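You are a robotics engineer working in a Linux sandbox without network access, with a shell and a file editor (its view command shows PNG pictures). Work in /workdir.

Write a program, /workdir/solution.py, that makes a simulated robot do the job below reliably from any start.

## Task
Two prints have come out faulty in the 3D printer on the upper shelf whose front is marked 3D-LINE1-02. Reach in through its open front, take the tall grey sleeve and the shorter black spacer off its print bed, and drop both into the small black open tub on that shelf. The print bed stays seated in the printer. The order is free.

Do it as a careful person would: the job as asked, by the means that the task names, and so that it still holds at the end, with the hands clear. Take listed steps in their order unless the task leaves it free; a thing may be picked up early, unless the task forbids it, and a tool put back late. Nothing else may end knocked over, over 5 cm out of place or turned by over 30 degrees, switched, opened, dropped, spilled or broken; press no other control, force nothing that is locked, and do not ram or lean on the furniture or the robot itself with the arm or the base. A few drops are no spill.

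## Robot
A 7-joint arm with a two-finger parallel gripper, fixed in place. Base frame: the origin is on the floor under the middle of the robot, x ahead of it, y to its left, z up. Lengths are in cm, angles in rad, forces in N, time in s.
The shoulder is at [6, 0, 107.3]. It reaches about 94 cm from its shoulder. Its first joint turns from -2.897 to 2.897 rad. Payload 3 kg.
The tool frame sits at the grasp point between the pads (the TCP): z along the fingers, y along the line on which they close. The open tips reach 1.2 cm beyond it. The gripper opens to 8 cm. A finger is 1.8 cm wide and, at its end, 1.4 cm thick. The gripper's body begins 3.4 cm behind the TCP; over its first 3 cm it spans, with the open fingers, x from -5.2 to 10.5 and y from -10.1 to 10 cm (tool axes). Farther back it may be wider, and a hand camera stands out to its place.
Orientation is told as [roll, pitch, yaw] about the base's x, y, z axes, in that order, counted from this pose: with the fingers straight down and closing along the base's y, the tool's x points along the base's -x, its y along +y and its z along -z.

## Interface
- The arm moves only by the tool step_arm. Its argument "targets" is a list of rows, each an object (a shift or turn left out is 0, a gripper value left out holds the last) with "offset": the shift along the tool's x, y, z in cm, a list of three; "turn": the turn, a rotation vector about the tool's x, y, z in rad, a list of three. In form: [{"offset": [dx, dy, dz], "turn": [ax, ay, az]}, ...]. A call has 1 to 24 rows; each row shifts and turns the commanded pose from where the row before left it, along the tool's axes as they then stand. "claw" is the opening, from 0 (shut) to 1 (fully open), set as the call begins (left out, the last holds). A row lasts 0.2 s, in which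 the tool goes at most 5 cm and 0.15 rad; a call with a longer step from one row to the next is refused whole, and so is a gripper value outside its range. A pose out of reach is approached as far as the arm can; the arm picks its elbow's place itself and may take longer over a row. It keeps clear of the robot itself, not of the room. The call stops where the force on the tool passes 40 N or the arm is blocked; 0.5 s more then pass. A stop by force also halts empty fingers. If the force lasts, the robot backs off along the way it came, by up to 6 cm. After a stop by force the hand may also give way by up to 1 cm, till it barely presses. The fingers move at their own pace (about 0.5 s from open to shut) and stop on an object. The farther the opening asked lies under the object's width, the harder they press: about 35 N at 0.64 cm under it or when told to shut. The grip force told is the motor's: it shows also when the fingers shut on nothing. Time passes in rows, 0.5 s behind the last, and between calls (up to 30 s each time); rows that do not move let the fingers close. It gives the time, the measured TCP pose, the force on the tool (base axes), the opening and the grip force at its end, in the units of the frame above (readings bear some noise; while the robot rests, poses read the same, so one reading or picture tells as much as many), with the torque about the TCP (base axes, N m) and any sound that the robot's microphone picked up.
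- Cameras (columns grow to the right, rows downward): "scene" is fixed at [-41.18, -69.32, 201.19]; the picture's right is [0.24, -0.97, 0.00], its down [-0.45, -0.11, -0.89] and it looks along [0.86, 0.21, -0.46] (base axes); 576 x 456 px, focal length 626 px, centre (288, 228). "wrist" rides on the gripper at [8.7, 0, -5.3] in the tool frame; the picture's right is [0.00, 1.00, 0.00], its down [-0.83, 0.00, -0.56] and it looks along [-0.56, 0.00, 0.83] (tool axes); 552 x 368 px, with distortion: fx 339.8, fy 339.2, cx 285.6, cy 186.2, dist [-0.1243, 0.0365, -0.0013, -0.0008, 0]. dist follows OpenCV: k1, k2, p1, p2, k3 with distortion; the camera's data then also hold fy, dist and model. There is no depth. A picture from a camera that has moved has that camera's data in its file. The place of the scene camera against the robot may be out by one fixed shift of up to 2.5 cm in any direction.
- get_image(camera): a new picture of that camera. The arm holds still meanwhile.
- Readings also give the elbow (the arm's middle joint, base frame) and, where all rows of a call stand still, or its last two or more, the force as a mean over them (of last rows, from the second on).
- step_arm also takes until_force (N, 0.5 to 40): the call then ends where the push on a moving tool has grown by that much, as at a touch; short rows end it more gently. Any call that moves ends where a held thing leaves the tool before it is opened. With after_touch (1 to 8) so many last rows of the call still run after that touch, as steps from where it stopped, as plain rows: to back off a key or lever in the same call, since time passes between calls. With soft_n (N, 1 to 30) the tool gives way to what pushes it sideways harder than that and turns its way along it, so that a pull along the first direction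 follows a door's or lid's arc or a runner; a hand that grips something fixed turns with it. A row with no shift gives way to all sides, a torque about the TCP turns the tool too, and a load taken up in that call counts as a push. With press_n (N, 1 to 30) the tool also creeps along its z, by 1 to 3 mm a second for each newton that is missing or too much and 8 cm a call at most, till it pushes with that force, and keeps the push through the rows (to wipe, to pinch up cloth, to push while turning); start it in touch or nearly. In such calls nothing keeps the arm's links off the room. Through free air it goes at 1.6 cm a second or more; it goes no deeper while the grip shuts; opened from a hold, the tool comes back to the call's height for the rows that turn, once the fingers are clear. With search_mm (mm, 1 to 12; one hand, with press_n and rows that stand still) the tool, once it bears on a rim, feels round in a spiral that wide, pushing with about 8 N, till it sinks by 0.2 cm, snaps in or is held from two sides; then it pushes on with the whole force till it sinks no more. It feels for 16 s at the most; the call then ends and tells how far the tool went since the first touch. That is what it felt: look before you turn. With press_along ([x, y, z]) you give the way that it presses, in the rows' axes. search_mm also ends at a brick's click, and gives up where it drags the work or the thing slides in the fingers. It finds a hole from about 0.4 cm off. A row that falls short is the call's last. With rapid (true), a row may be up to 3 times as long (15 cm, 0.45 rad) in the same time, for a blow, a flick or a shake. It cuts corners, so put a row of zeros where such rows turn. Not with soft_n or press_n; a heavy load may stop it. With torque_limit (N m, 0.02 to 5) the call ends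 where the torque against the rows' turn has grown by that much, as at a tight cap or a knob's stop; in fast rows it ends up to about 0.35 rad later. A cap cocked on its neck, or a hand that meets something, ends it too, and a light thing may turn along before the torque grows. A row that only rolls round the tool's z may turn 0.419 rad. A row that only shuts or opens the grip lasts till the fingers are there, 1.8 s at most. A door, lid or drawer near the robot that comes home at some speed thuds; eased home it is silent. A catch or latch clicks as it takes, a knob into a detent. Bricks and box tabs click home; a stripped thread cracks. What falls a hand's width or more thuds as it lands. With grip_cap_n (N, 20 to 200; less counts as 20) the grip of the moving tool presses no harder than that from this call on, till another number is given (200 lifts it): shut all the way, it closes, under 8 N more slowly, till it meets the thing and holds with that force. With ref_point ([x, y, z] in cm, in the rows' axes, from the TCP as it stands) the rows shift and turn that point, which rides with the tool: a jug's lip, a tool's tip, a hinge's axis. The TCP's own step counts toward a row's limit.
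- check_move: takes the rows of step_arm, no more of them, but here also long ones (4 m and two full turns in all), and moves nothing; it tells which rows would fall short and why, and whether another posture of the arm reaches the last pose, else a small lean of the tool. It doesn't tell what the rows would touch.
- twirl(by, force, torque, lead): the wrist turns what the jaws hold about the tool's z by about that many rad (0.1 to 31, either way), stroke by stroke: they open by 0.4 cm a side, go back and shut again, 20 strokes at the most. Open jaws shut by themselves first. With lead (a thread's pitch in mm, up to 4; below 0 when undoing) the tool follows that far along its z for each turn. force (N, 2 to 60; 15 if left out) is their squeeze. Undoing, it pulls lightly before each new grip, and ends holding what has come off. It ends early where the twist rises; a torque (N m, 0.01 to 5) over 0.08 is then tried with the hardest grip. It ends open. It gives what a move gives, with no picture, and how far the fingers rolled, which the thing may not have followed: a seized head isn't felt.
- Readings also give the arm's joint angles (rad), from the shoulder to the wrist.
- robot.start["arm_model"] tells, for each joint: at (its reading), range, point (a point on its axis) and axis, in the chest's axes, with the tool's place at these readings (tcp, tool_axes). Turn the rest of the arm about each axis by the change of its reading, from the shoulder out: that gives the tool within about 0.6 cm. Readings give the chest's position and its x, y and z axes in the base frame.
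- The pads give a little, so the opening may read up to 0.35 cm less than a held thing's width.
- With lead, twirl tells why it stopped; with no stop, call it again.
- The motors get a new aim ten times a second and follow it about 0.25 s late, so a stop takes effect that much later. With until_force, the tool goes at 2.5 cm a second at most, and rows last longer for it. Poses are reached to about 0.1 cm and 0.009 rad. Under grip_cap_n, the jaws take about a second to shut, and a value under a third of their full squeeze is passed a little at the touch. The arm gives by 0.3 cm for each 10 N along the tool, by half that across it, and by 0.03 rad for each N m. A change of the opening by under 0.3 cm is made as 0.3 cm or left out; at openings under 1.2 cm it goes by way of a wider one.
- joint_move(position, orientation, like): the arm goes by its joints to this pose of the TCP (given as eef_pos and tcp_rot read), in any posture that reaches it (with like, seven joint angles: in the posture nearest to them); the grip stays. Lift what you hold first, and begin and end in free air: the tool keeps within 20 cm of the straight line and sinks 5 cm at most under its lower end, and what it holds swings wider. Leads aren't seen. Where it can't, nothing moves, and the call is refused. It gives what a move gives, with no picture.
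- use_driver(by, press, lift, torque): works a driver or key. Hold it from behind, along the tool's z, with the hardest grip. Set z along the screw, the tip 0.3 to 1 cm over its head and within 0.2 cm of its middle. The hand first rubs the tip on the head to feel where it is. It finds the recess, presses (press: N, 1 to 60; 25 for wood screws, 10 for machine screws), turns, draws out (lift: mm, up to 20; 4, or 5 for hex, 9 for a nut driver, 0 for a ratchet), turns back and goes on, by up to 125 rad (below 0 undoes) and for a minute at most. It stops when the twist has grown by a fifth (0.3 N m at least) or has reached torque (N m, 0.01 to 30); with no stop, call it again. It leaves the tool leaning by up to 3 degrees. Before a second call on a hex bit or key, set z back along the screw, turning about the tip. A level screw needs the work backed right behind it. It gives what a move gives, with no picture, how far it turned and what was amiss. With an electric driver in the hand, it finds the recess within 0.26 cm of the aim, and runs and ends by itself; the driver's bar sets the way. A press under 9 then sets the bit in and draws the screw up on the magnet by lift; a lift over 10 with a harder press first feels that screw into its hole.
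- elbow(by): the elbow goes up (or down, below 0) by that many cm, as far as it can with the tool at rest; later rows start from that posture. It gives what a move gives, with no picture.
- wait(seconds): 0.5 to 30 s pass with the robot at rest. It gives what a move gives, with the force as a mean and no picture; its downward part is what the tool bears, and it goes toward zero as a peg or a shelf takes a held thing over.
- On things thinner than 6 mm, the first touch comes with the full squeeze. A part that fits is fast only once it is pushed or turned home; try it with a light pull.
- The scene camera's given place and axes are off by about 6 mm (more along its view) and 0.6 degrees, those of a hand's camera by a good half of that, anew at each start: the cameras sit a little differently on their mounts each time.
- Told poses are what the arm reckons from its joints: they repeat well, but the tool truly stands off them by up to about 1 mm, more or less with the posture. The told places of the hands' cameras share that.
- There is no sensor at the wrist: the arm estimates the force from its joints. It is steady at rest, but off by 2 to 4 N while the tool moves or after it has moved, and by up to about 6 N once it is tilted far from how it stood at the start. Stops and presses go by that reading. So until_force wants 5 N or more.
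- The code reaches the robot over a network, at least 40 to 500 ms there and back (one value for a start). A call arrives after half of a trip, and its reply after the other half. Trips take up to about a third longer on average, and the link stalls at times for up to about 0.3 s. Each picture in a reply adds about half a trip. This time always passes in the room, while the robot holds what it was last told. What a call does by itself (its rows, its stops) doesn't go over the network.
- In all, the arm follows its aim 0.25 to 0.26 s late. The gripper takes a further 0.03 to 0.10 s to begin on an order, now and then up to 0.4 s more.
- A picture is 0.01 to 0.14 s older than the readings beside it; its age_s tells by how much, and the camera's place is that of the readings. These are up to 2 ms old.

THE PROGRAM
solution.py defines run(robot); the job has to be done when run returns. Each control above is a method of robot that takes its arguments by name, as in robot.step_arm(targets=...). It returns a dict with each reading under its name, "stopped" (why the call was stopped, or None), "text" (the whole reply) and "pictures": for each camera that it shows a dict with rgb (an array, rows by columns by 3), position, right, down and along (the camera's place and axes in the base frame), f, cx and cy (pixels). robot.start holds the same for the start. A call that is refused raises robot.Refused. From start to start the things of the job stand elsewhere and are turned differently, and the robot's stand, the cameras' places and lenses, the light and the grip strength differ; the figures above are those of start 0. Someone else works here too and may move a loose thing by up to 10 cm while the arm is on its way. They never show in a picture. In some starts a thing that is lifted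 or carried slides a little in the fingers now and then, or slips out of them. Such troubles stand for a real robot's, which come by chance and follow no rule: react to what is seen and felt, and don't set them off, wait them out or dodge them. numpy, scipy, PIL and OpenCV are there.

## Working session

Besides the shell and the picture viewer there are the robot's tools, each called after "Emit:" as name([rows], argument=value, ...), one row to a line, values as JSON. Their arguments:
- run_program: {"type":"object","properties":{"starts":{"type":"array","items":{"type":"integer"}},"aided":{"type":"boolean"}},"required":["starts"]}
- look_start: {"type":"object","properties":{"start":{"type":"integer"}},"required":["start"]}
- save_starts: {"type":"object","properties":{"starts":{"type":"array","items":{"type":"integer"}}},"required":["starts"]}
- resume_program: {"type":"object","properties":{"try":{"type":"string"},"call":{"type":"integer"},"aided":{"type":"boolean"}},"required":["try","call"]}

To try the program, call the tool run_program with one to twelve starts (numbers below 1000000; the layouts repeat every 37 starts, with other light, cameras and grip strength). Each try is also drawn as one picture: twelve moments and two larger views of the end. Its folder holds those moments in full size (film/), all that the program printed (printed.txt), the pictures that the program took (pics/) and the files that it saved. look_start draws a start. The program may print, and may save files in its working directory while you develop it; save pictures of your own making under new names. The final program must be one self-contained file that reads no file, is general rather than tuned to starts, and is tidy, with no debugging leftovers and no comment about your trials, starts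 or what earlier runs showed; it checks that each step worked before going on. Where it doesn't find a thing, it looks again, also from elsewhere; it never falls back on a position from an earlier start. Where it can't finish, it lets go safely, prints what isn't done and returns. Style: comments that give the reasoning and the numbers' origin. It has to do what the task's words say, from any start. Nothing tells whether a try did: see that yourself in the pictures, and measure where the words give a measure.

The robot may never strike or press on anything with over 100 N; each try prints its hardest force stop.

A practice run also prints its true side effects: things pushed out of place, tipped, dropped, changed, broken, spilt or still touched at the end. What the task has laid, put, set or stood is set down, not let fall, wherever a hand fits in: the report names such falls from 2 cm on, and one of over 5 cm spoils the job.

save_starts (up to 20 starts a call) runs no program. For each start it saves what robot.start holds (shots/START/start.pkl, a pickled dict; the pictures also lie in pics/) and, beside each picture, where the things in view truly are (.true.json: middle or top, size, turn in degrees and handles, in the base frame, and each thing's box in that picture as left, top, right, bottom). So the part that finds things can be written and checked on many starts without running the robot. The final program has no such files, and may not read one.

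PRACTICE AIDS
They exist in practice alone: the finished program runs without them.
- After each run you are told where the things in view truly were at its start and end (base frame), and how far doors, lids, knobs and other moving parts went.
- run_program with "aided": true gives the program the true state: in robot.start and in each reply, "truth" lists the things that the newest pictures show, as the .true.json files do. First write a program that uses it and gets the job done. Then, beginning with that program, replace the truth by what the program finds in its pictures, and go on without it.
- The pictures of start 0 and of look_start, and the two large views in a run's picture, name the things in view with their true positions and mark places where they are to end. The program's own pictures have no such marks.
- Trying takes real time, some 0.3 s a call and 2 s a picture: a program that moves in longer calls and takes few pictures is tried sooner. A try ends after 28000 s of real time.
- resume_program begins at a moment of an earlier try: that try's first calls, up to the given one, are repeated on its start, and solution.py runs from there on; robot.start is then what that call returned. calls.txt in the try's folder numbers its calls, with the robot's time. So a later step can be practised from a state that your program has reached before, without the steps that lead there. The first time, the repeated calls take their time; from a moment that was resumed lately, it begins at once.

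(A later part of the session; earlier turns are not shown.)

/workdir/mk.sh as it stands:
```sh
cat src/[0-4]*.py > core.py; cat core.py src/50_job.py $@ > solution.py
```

```bash
cd /workdir && cat src/20_move.py src/30_see.py
```

```text
class Trouble(Exception):
    """A step did not work out; the text tells what was seen or felt."""


class NoWay(Trouble):
    """No move for a step leaves the arm room enough; nothing has moved."""


# A family of moves. For an array of options, moves(options) gives the poses that each passes, what
# it is worth, and a margin (cm) that must stay over zero. The search begins at the wish.
Family = namedtuple("Family", "moves wish spread opening")
Move = namedtuple("Move", "stops opening merit least")


def shortfall(slack, room):
    return np.square(np.maximum(room - slack, 0)).sum(-1)


class Arm:
    """Moves the robot, with all poses given in the printer's frame."""

    def __init__(self, robot):
        self.robot = robot
        self.reading = robot.start
        self.limits = np.array(robot.start["arm_model"]["range"], float)
        self.limits[ELBOW, 0], self.limits[WRIST, 0] = MOST_STRETCHED
        self.printer = np.eye(4)  # the printer's frame in the base frame
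        self.opening = 8.0        # of the jaws, cm
        self.load = []            # balls (x, y, z, radius) round what the jaws hold
        self.things = []          # boxes round the loose things
        self.care = 1.0           # the share of their gaps that the arm's balls keep

    @property
    def joints(self):
        return np.array(self.reading["joint angles"], float)

    @property
    def tool_in_base(self):
        axes = Rotation.from_euler("xyz", self.reading["tcp_rot"]).as_matrix() @ FINGERS_DOWN
        return pose(self.reading["eef_pos"], axes)

    @property
    def tool(self):
        return np.linalg.inv(self.printer) @ self.tool_in_base

    def bearing(self, point):
        """Direction from the shoulder to a point, in degrees."""
        u, v = np.subtract(point[:2], place(np.linalg.inv(self.printer), SHOULDER)[:2])
        return np.degrees(np.arctan2(v, u))

    def slack(self, postures, opening=None):
        """Room to spare (cm) in these postures; a joint near its stop counts as lack of room."""
        jaws = finger_balls(opening or self.opening) + self.load
        balls, frames = np.array(ARM_BALLS + [(TOOL, *ball, 0.1) for ball in jaws]), link_frames(postures)
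        centres = np.concatenate([place(frames[..., k, :, :], balls[balls[:, 0] == k, 1:4])
                                  for k in range(TOOL + 1)], -2)
        found = np.minimum(gaps(centres, MAST), gaps(place(np.linalg.inv(self.printer), centres),
                                                     FURNITURE + self.things))
        to_stop = np.minimum(postures - self.limits[:, 0], self.limits[:, 1] - postures).min(-1)
        return np.minimum((found - balls[:, 4] - self.care * balls[:, 5]).min(-1), 25 * (to_stop - 0.04))

    def foresee(self, paths, joints=None, opening=None):
        """Room to spare at each pose of each path, and the postures along them."""
        postures, misses = replay(self.joints if joints is None else joints, self.printer @ paths)
        return np.minimum(self.slack(postures, opening), 8 - 30 * misses), postures

    def elbow_places(self):
        """The present posture, then others that the elbow can swing to, each with its rise (cm)."""
        yield 0, self.joints
        needed = min(self.slack(self.joints), 0.5) - 0.2
        for wish in (4, -4, 9, -9):
            swing = swing_elbow(self.joints, wish)
            rise = np.diff(link_frames(swing[[0, -1]])[:, ELBOW, 2, 3])[0]
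            if abs(rise) > abs(wish) - 3.5 and self.slack(swing).min() > needed:
                yield float(rise), swing[-1]

    def command(self, **order):
        self.reading = self.robot.step_arm(**order)

    def follow(self, stops, step=2.0, guard=None):
        """Go straight through the stops. With a guard (N), go slowly and halt at such a push."""
        path = line([self.tool, *stops], step) if len(stops) else []
        for first in range(0, len(path), 24):
            poses = np.concatenate([self.tool[None], path[first:first + 24]])
            rows = [{"offset": change[:3, 3].tolist(),
                     "turn": Rotation.from_matrix(change[:3, :3]).as_rotvec().tolist()}
                    for change in np.linalg.inv(poses[:-1]) @ poses[1:]]
            self.command(targets=rows, **({"until_force": guard} if guard else {}))
            way, angle = apart(self.tool, poses[-1])
            if self.reading["stopped"] or way > 0.8 or angle > 0.05:
                raise Trouble(f"the move ended early ({self.reading['stopped'] or 'fell short'})")

    def set_jaws(self, opening):
        """Open or shut the jaws; the still rows outlast their half second and the order's delay."""
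        self.command(targets=[{}] * 4, claw=opening / 8)
        self.opening = max(opening, self.reading["grip_width"])

    def best_move(self, family, joints, room):
        """The family's best move. How its first stop is reached is left to route()."""
        def judge(options):
            stops, value, margin = family.moves(options)
            paths = chain([self.tool, *stops], [5] + [3] * (len(stops) - 1))
            spare = self.foresee(paths, joints, family.opening)[0][:, 4:]
            lack = shortfall(spare, room) + 30 * shortfall(spare, 0) + 100 * np.minimum(margin, 0) ** 2
            return value - lack, np.minimum(spare.min(1), margin)

        best = evolve(lambda options: judge(options)[0], family.wish, family.spread, size=96)[0][None]
        stops = [stop[0] for stop in family.moves(best)[0]]
        return Move(stops, family.opening, *np.ravel(judge(best)))

    def choose(self, families, room, purpose):
        """The best move of all the families, with that much room (cm) to spare if it can be had.

        If none is clear, other places of the elbow are tried, and last of all narrower gaps.
        """
        for self.care in (1.0, 0.4):
            for _, joints in self.elbow_places():
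                moves = [self.best_move(family, joints, room) for family in families]
                moves = [move for move in moves if move.least > -0.1]
                if moves:
                    return max(moves, key=lambda move: move.merit)
        raise NoWay(f"the arm has no room to {purpose}")

    def route(self, stops, joints, room):
        """Two more stops that lead to the first of the given ones, and the least room on the way.

        They lie on the straight line if that leaves the room (cm) to spare, else they are shifted
        and turned till it does. Near its ends a way can't have more room than the ends have.
        """
        start, goal = self.tool, stops[0]
        thirds = between(start, goal, 3)[:2]
        way, angle = apart(start, goal)
        counts = [int(np.clip(max(way / 4.5, angle / 0.25), 1, 9)) + 1] * 3 + [3] * (len(stops) - 1)

        def vias(changes):
            changes = changes.reshape(-1, 2, 6).swapaxes(0, 1)
            return [pose(third[:3, 3] + change[:, :3],
                         Rotation.from_rotvec(change[:, 3:] / 25).as_matrix() @ third[:3, :3])
                    for third, change in zip(thirds, changes)]

        def slack(changes):
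            return self.foresee(chain([start, *vias(changes), *stops], counts), joints)[0]

        def merit(changes):
            spare = slack(changes)
            return (-shortfall(spare, wanted) - 10 * shortfall(spare, np.minimum(wanted, 0))
                    - 0.004 * np.square(changes).sum(1))

        best, steps = np.zeros((1, 12)), 3 * counts[0]
        straight, share = slack(best)[0], np.arange(1, steps + 1) / steps
        wanted = np.clip(straight, 0, room)
        wanted[:steps] = np.minimum(room, np.minimum(
            self.slack(joints) + 0.25 * way * share, wanted[steps - 1] + 0.25 * way * (1 - share)))
        if (wanted - straight).max() > 0.2:
            best = evolve(merit, best[0], np.full(12, 2.5))[0][None]
        return [via[0] for via in vias(best)], (slack(best) - np.minimum(wanted, 0)).min()

    def go(self, stops, room=1.5, step=2.0):
        """Go to the first stop, in a posture from which the others can follow.

        If no way is clear from the present posture, the elbow is raised or lowered first.
        """
        for rise, joints in self.elbow_places():
            vias, least = self.route(stops, joints, room)
            if least > -0.3 and rise:
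                self.reading = self.robot.elbow(by=rise)
                vias, least = self.route(stops, self.joints, room)
            if least > -0.3:
                return self.follow(vias + stops[:1], step)
        raise NoWay("there is no clear way for the arm")

    def unfold(self):
        """Go from any posture to a pose that overlooks the printer, with the camera on top.

        The hand has to roll by half a turn, so the way is drawn in joint space: a straight line
        with three sine waves laid over each joint. The printer's place is known only to about
        4 cm so far, so that much room is sought. The way also decides where the elbow stays,
        so a round trip to the bed and the tub counts toward its merit.
        """
        start, to_printer = self.joints, np.linalg.inv(self.printer)
        share = np.arange(1, 37)[:, None] / 36
        waves = np.sin(np.pi * share * [1, 2, 3]) / [1, 2, 3]
        trip = [hand((-21, 4, 154), self.bearing((0, 4)) / 2, 25),
                hand((-8, 8, 153), self.bearing((0, 8)) / 2, 28),
                hand((-15, -20, 153), -40, 28), hand((-13, -35, 151), -55, 28)]

        def paths(options):
            u, yaw, pitch = np.clip(options[:, :3], (-34, -35, 8), (-25, 35, 25)).T
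            goals = hand(np.c_[u, (u + 10) * np.tan(np.radians(yaw)), 153 + 0.3 * pitch], yaw, pitch)
            # Elbow up, facing the goal, and the last joint half a turn round, as its range allows.
            ahead = place(self.printer @ goals, (0, 0, -12)) - SHOULDER
            ends = np.tile([0, -0.8, 0, 2.0, 0, 1.2, -3.0], (len(options), 1))
            ends[:, 0] = np.arctan2(ahead[:, 1], ahead[:, 0])
            ends = replay(ends, between(link_frames(ends)[:, TOOL], self.printer @ goals, 10))[0]
            postures = start + share * (ends[:, -1:] - start) + waves @ options[:, 3:].reshape(-1, 3, 7)
            return to_printer @ link_frames(postures)[:, :, TOOL]

        def merit(options):
            way = paths(options)
            slack, postures = self.foresee(np.hstack([way, chain([way[:, -1]] + trip, [2, 2, 4, 2])]))
            # Long steps could jump an obstacle, and lack of room is the worse the longer it lasts.
            steps = np.diff(postures[:, :len(share)], axis=1, prepend=np.tile(start, (len(way), 1, 1)))
            steps = np.linalg.norm(steps, axis=-1)
            lack = np.square(np.maximum(4.5 - slack[:, :len(share)], 0))
            return -(lack * (0.3 + 3 * steps) + 30 * np.square(steps)).sum(1) - 7 * shortfall(slack, 1.0)

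        # A hand that starts under the shelf has to swing out sideways first, by the first joint.
        for swing in (0, 1.5, -1.5, 0.8, 2.2):
            mean = np.r_[-29, self.bearing((0, 0)) / 2, 15, np.zeros(21)]
            mean[3::7] = swing * np.array([0.6, 1, 1])
            best = evolve(merit, mean, np.r_[3, 12, 5, np.full(21, 0.35)], rounds=16, size=160)[0]
            way = paths(best[None])[0]
            slack = self.foresee(line([self.tool, *way], 3.0)[None])[0][0]
            # The start itself may be tight; from there the room has to grow.
            if (slack > np.minimum(self.slack(start) - 1 + 0.2 * np.arange(len(slack)), 0)).all():
                return self.follow(way, step=3.0)
        raise NoWay("there is no clear way to the printer's front")


# ---------------------------------------------------------------------------------------------
# Seeing: the known outlines of a thing are laid over a picture and moved till they meet its edges
# ---------------------------------------------------------------------------------------------

def strokes(corners, spacing=1.0, closed=False):
    """Edge samples along a polygon. A sample is a pair of points close together on the edge."""
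    corners = np.array(list(corners) + list(corners[:1] if closed else []), float)
    samples = []
    for a, b in zip(corners, corners[1:]):
        length = np.linalg.norm(b - a)
        count = max(int(length / spacing), 1)
        points = a + (np.arange(count)[:, None] + 0.5) / count * (b - a)
        samples.append(np.stack([points, points + 0.01 * (b - a) / length], 1))
    return np.concatenate(samples)


def ring(radius, z, count=16):
    angles = 2 * np.pi * np.arange(count)[:, None] / count + (0, 0.01)
    return np.stack([radius * np.cos(angles), radius * np.sin(angles), z + 0 * angles], -1)


def oblong(u, v, z, chamfer=0.0, spacing=1.0):
    """Edge samples of a level rectangle's sides, short of the corners by the chamfer."""
    sides = [[(end, v[0] + chamfer, z), (end, v[1] - chamfer, z)] for end in u]
    sides += [[(u[0] + chamfer, end, z), (u[1] - chamfer, end, z)] for end in v]
    return np.concatenate([strokes(side, spacing) for side in sides])


def laid(frames, samples):
    """Edge samples as they lie in each of the frames."""
    points = place(frames, samples.reshape(-1, 3))
    return points.reshape(points.shape[:-2] + samples.shape)


def flat_pose(x, y, z, yaw):
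    x, y, z, yaw = np.broadcast_arrays(x, y, z, yaw)
    return pose(np.stack([x, y, z], -1), Rotation.from_rotvec(np.radians(yaw)[..., None] * UP).as_matrix())


def grid(*axes):
    return np.stack(np.meshgrid(*axes, indexing="ij"), -1).reshape(-1, len(axes))


def as_pairs(pixels):
    return np.c_[pixels.real, pixels.imag].astype(np.float32)


class Picture:
    """A picture with its camera's data and its edges. Pixels are complex: column + i * row."""

    def __init__(self, data, stand=None):
        self.stand = stand  # the tool's pose in the base frame, for a picture of the hand camera
        self.camera = pose(data["position"], np.array([data["right"], data["down"], data["along"]]).T)
        self.lens = (data["f"], data.get("fy", data["f"]), data["cx"], data["cy"])
        self.distortion = data.get("dist", (0, 0, 0, 0, 0))
        self.rgb = np.asarray(data["rgb"], np.float32)
        self.grey = self.rgb.mean(2)
        self.free = np.ones(self.rgb.shape[:2], np.float32)
        # The root lifts the dark tub; blue less red tells the grey sleeve from the beige bed.
        root = np.sqrt(cv2.GaussianBlur(self.rgb, (0, 0), 1.2) + 4)
        planes = np.stack([root.mean(2), root[..., 2] - root[..., 0]])
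        down, right = np.gradient(planes, axis=(1, 2))
        # Squaring the gradient doubles its angle, so that both signs of contrast count alike.
        squares = np.square(right + 1j * down).sum(0)
        self.edges = (squares / np.median(np.abs(squares))).astype(np.complex64)
        self.fields = {}
        self.brighter = self.bluer = self.compared = None  # see compare()

    def project(self, points):
        x, y, z = np.moveaxis((points - self.camera[:3, 3]) @ self.camera[:3, :3], -1, 0)
        x, y = x / np.maximum(z, 0.01), y / np.maximum(z, 0.01)
        k1, k2, p1, p2, k3 = self.distortion
        fx, fy, cx, cy = self.lens
        r2 = x * x + y * y
        radial = 1 + r2 * (k1 + r2 * (k2 + r2 * k3))
        return (cx + fx * (x * radial + 2 * p1 * x * y + p2 * (r2 + 2 * x * x))
                + 1j * (cy + fy * (y * radial + 2 * p2 * x * y + p1 * (r2 + 2 * y * y))))

    def hide(self, centre, radius):
        """Leave out what a ball covers in the picture."""
        middle, edge = self.project(np.array([centre, centre - radius * self.camera[:3, 1]]))
        cv2.circle(self.free, (int(middle.real), int(middle.imag)), int(abs(edge - middle)) + 4, 0, -1)
        self.fields = {}

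    def compare(self, earlier):
        """Note where this picture is brighter and bluer than an earlier one from the same stand."""
        def tones(picture):  # logarithms, so that differences stand for ratios
            red, green, blue = np.moveaxis(np.log(cv2.GaussianBlur(picture.rgb, (0, 0), 1.5) + 8), 2, 0)
            return np.dstack([(red + green + blue) / 3, blue - red])

        points = place(self.camera, grid([-15, 0, 15], [-10, 0, 10], [28]))
        warp = cv2.findHomography(*(as_pairs(picture.project(points)) for picture in (earlier, self)))[0]
        old, free = (cv2.warpPerspective(image, warp, self.free.shape[::-1])
                     for image in (tones(earlier), earlier.free))
        new = tones(self)
        new -= np.median(new - old, (0, 1))  # exposure and colour cast may have changed
        near = np.ones((7, 7))               # the stands differ by up to 3 pixels' worth
        change = new - np.clip(new, cv2.erode(old, near), cv2.dilate(old, near))
        self.brighter, self.bluer = np.moveaxis(change, 2, 0)
        self.compared = cv2.erode(free * (self.grey < 225), near) * self.free > 0.99  # glare tells nothing

    def trace(self, samples):
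        """Pixels of edge samples and the unit normals of the edge there."""
        pixels = self.project(samples)
        tangents = pixels[..., 1] - pixels[..., 0]
        return pixels[..., 0], 1j * np.exp(1j * np.angle(tangents))

    def read(self, image, pixels):
        """Values of an image at the pixels, zero outside of it."""
        rows, columns = np.rint(pixels.imag), np.rint(pixels.real)
        inside = (rows >= 0) & (rows < image.shape[0]) & (columns >= 0) & (columns < image.shape[1])
        return inside * image[tuple(np.where(inside, [rows, columns], 0).astype(int))]

    def sample(self, image, pixels):
        """The same between the pixels' middles."""
        return ndimage.map_coordinates(image, [pixels.imag, pixels.real], order=1)

    def support(self, samples, blur):
        """For each sample, from -1 to 1: is there an edge of its direction within blur pixels?"""
        if blur not in self.fields:
            field = self.free * self.edges / (np.abs(self.edges) + 8)
            near, far = (ndimage.gaussian_filter(field, width) for width in (blur, 3 * blur + 3))
            self.fields[blur] = near - far  # so that a region full of edges gives no support
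        pixels, normals = self.trace(samples)
        return (self.read(self.fields[blur], pixels) * np.conj(normals) ** 2).real

    def meet(self, samples, reach):
        """The edge that each sample meets within reach (pixels): pixel, normal and strength."""
        pixels, normals = self.trace(samples)
        offsets = np.arange(-reach - 3, reach + 3.1, 0.25)
        across = pixels[:, None] + offsets * normals[:, None]
        edges = self.sample(self.edges, across)
        # Smoothing by 1.5 pixels merges the two sides of a thin line into its middle.
        strength = ndimage.gaussian_filter1d((edges * np.conj(normals[:, None]) ** 2).real, 6)
        peaks = (strength == ndimage.maximum_filter1d(strength, 5)) & (np.abs(offsets) <= reach)
        strength = np.maximum(strength, 0) * peaks
        best = np.argmax(np.log1p(strength) * np.exp(-0.5 * (offsets / reach) ** 2), 1)
        rows = np.arange(len(pixels))
        return across[rows, best], normals, strength[rows, best] * self.read(self.free, pixels)


def fit(pictures, outline, guess, spread, reaches):
    """Parameters that lay outline(parameters, picture) on the edges of all the pictures.

    The spread tells how far each may be from its guess. Also gives the share of the
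    outline that ends up on an edge.
    """
    guess = found = np.array(guess, float)
    for reach in reaches:
        matches = [picture.meet(outline(found, picture), reach) for picture in pictures]
        # Grain alone gives edges of strength 1 or so; clear ones weigh fully.
        weights = np.concatenate([np.clip((strength - 1) / 6, 0, 1) for _, _, strength in matches])

        def misses(parameters):
            return np.concatenate([
                ((picture.project(outline(parameters, picture)[:, 0]) - pixels) / normals).real
                for picture, (pixels, normals, _) in zip(pictures, matches)])

        for _ in range(3):
            trust = np.sqrt(weights / (1 + (4 * misses(found) / reach) ** 2))
            found = least_squares(lambda x: np.r_[trust * misses(x) / 2, (x - guess) / spread],
                                  found, method="lm", x_scale=spread).x
    return found, (weights * (np.abs(misses(found)) < 0.8 * reaches[-1])).mean()


def best_fit(results):
    """Of several pairs (what was found, the share that fits), the one that fits best."""
    return max(results, key=lambda result: result[1])


def best_of(options, score, count=1, apart=0):
    """The options with the highest scores, each differing from the others by more than apart."""
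    scores = np.concatenate([score(options[k:k + 2000]) for k in range(0, len(options), 2000)])
    best = []
    for _ in range(count):
        best.append(options[np.argmax(scores)])
        scores[(np.abs(options - best[-1]) <= apart).all(1)] = -np.inf
    return best
```

```bash
cd /workdir && cat src/34_things.py
```

```text
# ---------------------------------------------------------------------------------------------
# The loose things, in the printer's frame. Sizes are measured with the hand camera.
# ---------------------------------------------------------------------------------------------

# A print is a tube with a wider foot ring. Its frame is at its middle, z pointing to its top.
# Shade is the range of its flank's brightness against the bed's.
Kind = namedtuple("Kind", "name length radius foot_radius shade")
SLEEVE = Kind("grey sleeve", 6.4, 1.2, 1.5, (0.47, 1.5))
SPACER = Kind("black spacer", 4.0, 0.95, 1.25, (0.0, 0.5))

# Chance alone fits up to half of a print's outline; from two thirds on no other view is needed.
LIKELY, SURE = 0.57, 0.66

TUB_HALF = np.array([3.1, 4.5])  # outside, at the rim; the tub's frame is on the floor under it
TUB_WALL = 0.2
TUB_FLOOR_Z, RIM_Z = 139.3, 146.8


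def floor_under(u, v):
    on_bed = (np.abs(u) < 8) & (np.abs(v) < 17.5)
    return np.where(on_bed, BED_Z, np.where((u > FRONT_U) & (np.abs(v) < SIDE_V), DECK_Z, SHELF_Z))


def tilted(u, v, z, heading, tilt):
    return flat_pose(u, v, z, heading) @ pose(axes=Rotation.from_rotvec(
        np.radians(tilt)[..., None] * (0, 1, 0)).as_matrix())


def resting(kind, u, v, heading, lying):
    """Frames of prints that stand or lie on the bed, the printer's deck or the shelf."""
    height = np.where(lying, kind.radius + kind.foot_radius, kind.length) / 2
    return tilted(u, v, floor_under(u, v) + height, heading, 93 * lying)  # the foot props it up


def facing(frames, picture):
    """The frames spun about their z till x faces the camera, and the camera's x and z in them."""
    x, y, z = np.moveaxis(place(np.linalg.inv(frames), picture.camera[:3, 3]), -1, 0)
    return frames @ flat_pose(0, 0, 0, np.degrees(np.arctan2(y, x))), np.hypot(x, y), z


END = 32  # so many of a print's edge samples, the first ones, belong to its nearer end


def print_edges(kind, frames, picture):
    """A print's outline: the nearer end with its bore, half of the farther end and both flanks."""
    frames, _, height = facing(frames, picture)
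    flanks = [strokes([(0.1, side * kind.radius, end * (kind.length / 2 - 0.3)) for end in (-1, 1)], 0.5)
              for side in (-1, 1)]
    ends = [(kind.radius - 0.03, kind.length / 2), (kind.foot_radius, -kind.length / 2)]
    views = [np.concatenate([ring(*near, 20), ring(0.48 * kind.radius, near[1], END - 20),
                             np.roll(ring(*far, 20), 5, 0)[:11], *flanks])
             for near, far in (ends, ends[::-1])]
    return np.where((height > 0)[..., None, None, None], *(laid(frames, view) for view in views))


def fit_print(kind, frame, picture, spread, axes=np.eye(3), count=None):
    """The print's frame, moved within the spread (six values, as for nudge) till it fits the
    picture, and the share of its outline in view that fits. Count limits the samples used."""
    edges = print_edges(kind, frame, picture)[:count]
    pixels = picture.project(edges[:, 0])
    seen = picture.read(picture.free, pixels) > 0
    for k in range(END, len(pixels)):  # the nearer end hides what lies behind it
        seen[k] &= cv2.pointPolygonTest(as_pairs(pixels[:20]), (pixels[k].real, pixels[k].imag), True) < -3
    spun, _, height = facing(frame, picture)
    if abs(height) < kind.length / 2 + 1:  # from the side, only the front of the nearer end's rim shows
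        seen[:END] &= place(np.linalg.inv(spun), edges[:END, 0])[:, 0] > 0.5 * kind.radius
    if seen.sum() < 12:
        return frame, 0.0
    pivot = pose(frame[:3, 3], axes)

    def change(x):
        return pivot @ nudge(x) @ np.linalg.inv(pivot)

    # Its edges are rounded by about 0.1 cm, which from close by is more than 2 pixels.
    reaches = np.array([8, 4, 2.5]) * max(1, 16 / apart(picture.camera, frame)[0])
    found, share = fit([picture], lambda x, _: laid(change(x), edges[seen]), np.zeros(6), spread, reaches)
    return change(found) @ frame, share * min(seen.sum() / 20, 1)


def fit_resting(kind, frame, picture):
    """The same for a print that keeps its height and its tilt."""
    lying = abs(frame[2, 2]) < 0.9
    return fit_print(kind, frame, picture, np.array([0.6, 0.6, 0.03, 0.1, 0.1, 10 if lying else 0.1]))


def looks_right(kind, frame, picture):
    """Is the flank as bright as this print's against the floor beside it, and not orange?"""
    frame = facing(frame, picture)[0]

    def colour(x, y):
        pixels = picture.project(place(frame, grid([x], [-y, y], np.linspace(-0.3, 0.3, 7) * kind.length)))
        return np.median([picture.read(plane, pixels) for plane in np.moveaxis(picture.rgb, 2, 0)], 1) + 1

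    red, green, blue = colour(kind.radius, 0.3) / colour(0, 1.5 * kind.foot_radius)
    # The deck is about as bright as the bed, the shelf 0.43 times.
    shade = green * (0.43 if floor_under(*frame[:2, 3]) == SHELF_Z else 1)
    return kind.shade[0] < shade < kind.shade[1] and blue > 0.85 * red


def best_print(kind, picture, options, frames, refine):
    """The best fitting frames(*option), each option beginning with u and v, and its share."""
    def score(options):
        return picture.support(print_edges(kind, frames(*options.T), picture)[:, ::2], 3).mean(1)

    if len(options) == 0:
        return None, 0.0
    guesses = best_of(options, score, 8, np.r_[1.2, 1.2, np.full(options.shape[1] - 2, 45)])
    best = best_fit(refine(frames(*guess)) for guess in guesses)
    # A line behind the print can hold its outline a little too deep, or one before it too near.
    return best_fit([best, *(refine(moved(best[0], (shift, 0, 0))) for shift in (-0.45, 0.45))])


def find_on_bed(kind, picture):
    """A print that stands on the bed: its frame and the share of its outline that fits."""
    def refine(frame):
        frame, share = fit_resting(kind, frame, picture)
        return frame, share * looks_right(kind, frame, picture)

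    options = grid(np.arange(-7.8, 8, 0.3), np.arange(-17.3, 17.5, 0.3), [0], [0])
    return best_print(kind, picture, options, partial(resting, kind), refine)


def find_fallen(kind, picture):
    """The same for a print that stands or lies anywhere in or before the printer.

    Many straight edges there would fit a lying print, and the sleeve's own are faint on the deck.
    So it counts just as much that the picture has changed within the outline, and not around it.
    """
    # The sleeve is bluer than the printer and brighter than the shelf; the spacer is just dark.
    tint = picture.bluer + 0.09 * picture.brighter
    changed = picture.compared & ((tint > 0.015) | (picture.brighter > 0.3) if kind is SLEEVE
                                  else (tint < 0) & (picture.brighter < -0.25))

    def cover(frames, across):
        points = grid([0], np.multiply(across, kind.radius), np.linspace(-0.4, 0.4, 7) * kind.length)
        pixels = picture.project(place(facing(frames, picture)[0], points))
        in_view = picture.read(picture.compared, pixels).mean(-1)
        return picture.read(changed, pixels).mean(-1) / np.maximum(in_view, 0.7)

    def contrast(frames):
        return cover(frames, [-0.7, 0, 0.7]) - cover(frames, [-1.9, 1.9])

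    def refine(frame):
        frame, share = fit_resting(kind, frame, picture)
        return frame, (share + contrast(frame)) / 2

    results, near_change = [], cv2.dilate(np.uint8(changed), np.ones((15, 15)))
    for lying, step, headings in ((0, 0.3, [0]), (1, 0.5, np.arange(0, 360, 15))):
        options = grid(np.arange(-26.5, 8, step), np.arange(-44, 29, step), [0], [lying])
        centres = resting(kind, *options.T)[:, :3, 3]
        sight_lines = centres + np.linspace(0, 0.4, 9)[:, None, None] * (picture.camera[:3, 3] - centres)
        in_sight = gaps(sight_lines, FURNITURE).min(0) > 0
        options = options[in_sight & (picture.read(near_change, picture.project(centres)) > 0)]
        options = (options[:, None] + grid([0], [0], headings, [0])).reshape(-1, 4)
        options = options[contrast(resting(kind, *options.T)) > 0.45]
        results.append(best_print(kind, picture, options, partial(resting, kind), refine))
    return best_fit(results)


def find_again(kind, former, picture):
    """A print at or close to where it was seen before. A lying one may be the other way round."""
    frame, share = fit_resting(kind, former, picture)
    if abs(former[2, 2]) > 0.9 or share > SURE:
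        return frame, share
    steps, turns = np.arange(-1.5, 1.6, 0.3), np.add.outer([0, 180], np.arange(-30, 31, 6)).ravel()
    heading = np.degrees(np.arctan2(former[1, 2], former[0, 2]))
    options = grid(former[0, 3] + steps, former[1, 3] + steps, heading + turns, [1])
    refine = partial(fit_resting, kind, picture=picture)
    return best_fit([(frame, share), best_print(kind, picture, options, partial(resting, kind), refine)])


def find_held(kind, frame, picture):
    """A held print, which may have slid down in the jaws. The camera sees only its upper end."""
    spread = np.array([0.2, 0.2, 0.4, 1, 1, 1])
    found, share = best_fit(fit_print(kind, moved(frame, -slide * UP), picture, spread, count=END)
                            for slide in (0, 0.7, 1.4))
    return found if share > 0.7 else frame


def find_in_tub(picture, tub):
    """The sleeve where it stands in the tub, or None. Only its upper end catches the light."""
    height = TUB_FLOOR_Z + SLEEVE.length / 2
    options = grid(np.arange(-2, 2.1, 0.2), np.arange(-3.4, 3.5, 0.2), [height], [0])

    def score(options):
        edges = print_edges(SLEEVE, tub @ flat_pose(*options.T), picture)
        return picture.support(edges[:, :END], 2).mean(1)

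    spread = np.array([0.6, 0.6, 0.3, 6, 6, 0.1])
    frame, share = best_fit(fit_print(SLEEVE, tub @ flat_pose(*guess), picture, spread, count=END)
                            for guess in best_of(options, score, 3, 0.8))
    return frame if share > 0.5 else None


def find_perched(kind, pictures, tub):
    """A print that has come to rest in the tub's mouth: its frame and the share that fits.

    In any one picture the rim or the sleeve's top could pass for it, so it has to fit them all.
    """
    def score(options):
        frames = tub @ tilted(*options.T)
        return np.prod([picture.support(print_edges(kind, frames, picture)[:, ::2], 3).mean(1).clip(0)
                        for picture in pictures], 0)

    def refine(guess):
        frame = tub @ tilted(*evolve(score, guess, (0.3, 0.3, 0.4, 10, 10))[0])
        spread = np.array([0.15, 0.15, 0.15, 3, 3, 3])
        return frame, min(fit_print(kind, frame, picture, spread)[1] for picture in pictures)

    options = grid(np.arange(-3, 3.1, 0.5), np.arange(-4.5, 4.6, 0.5), RIM_Z + np.array([0, 0.6, 1.2]),
                   np.arange(0, 360, 20), np.arange(0, 130, 25))
    return best_fit(refine(guess) for guess in best_of(options, score, 8, (1, 1, 2, 45, 45)))


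def rounded(half, z, radius):
    """Edge samples of a level rectangle with round corners."""
    arcs = ring(radius, z, 12) @ turned("z", 15).T
    return np.concatenate([oblong((-half[0], half[0]), (-half[1], half[1]), z, radius, 0.5),
                           arcs + np.sign(arcs[:, :1]) * np.r_[np.subtract(half, radius), 0]])


TUB_RIM = rounded(TUB_HALF - TUB_WALL / 2, RIM_Z, 0.6)


def find_tub(pictures, former=None):
    """The tub's frame on the shelf beside the printer, or None if no place clearly fits best."""
    def score(options):
        samples = laid(flat_pose(*options.T), TUB_RIM[::2])
        return sum(picture.support(samples, 2.5).mean(1) for picture in pictures)

    def refine(u, v, _, yaw):
        (u, v, yaw), share = fit(pictures, lambda x, _: laid(flat_pose(x[0], x[1], 0, x[2]), TUB_RIM),
                                 (u, v, yaw), (1, 1, 8), (10, 5, 2.5))
        return flat_pose(u, v, 0, yaw), share

    def same(a, b):
        return np.linalg.norm(a[:2, 3] - b[:2, 3]) < 1.2 and abs(a[:2, 0] @ b[:2, 0]) > 0.98

    options = grid(np.arange(-25, 6, 0.4), np.arange(-45, -24, 0.4), [0], np.arange(0, 180, 6))
    options = options[(options[:, 1] < -SIDE_V - 2) | (options[:, 0] < FRONT_U - 2)]
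    guesses = best_of(options, score, 10, (1.2, 1.2, 0, 15))
    if former is not None:
        guesses.append((*former[:3, 3], np.degrees(np.arctan2(former[1, 0], former[0, 0]))))
    results = [refine(*guess) for guess in guesses]
    if former is not None:  # where it stood before, less evidence will do
        results = [(frame, share + 0.15 * same(frame, former)) for frame, share in results]
    best, share = best_fit(results)
    rival = max([0.35] + [share for frame, share in results if not same(frame, best)])
    return best if share > rival + 0.12 else None
```

```bash
cd /workdir && sh mk.sh && python -m py_compile solution.py && grep -n "truth\|pickle\|open(" solution.py; wc solution.py; rm -rf src_bak4; cp -r src src_bak4; cp solution.py solution_v1.py; md5sum solution.py
```

```text
 1522 10149 78090 solution.py
caebebe99ccb17e238946edd807d8ba7  solution.py
```

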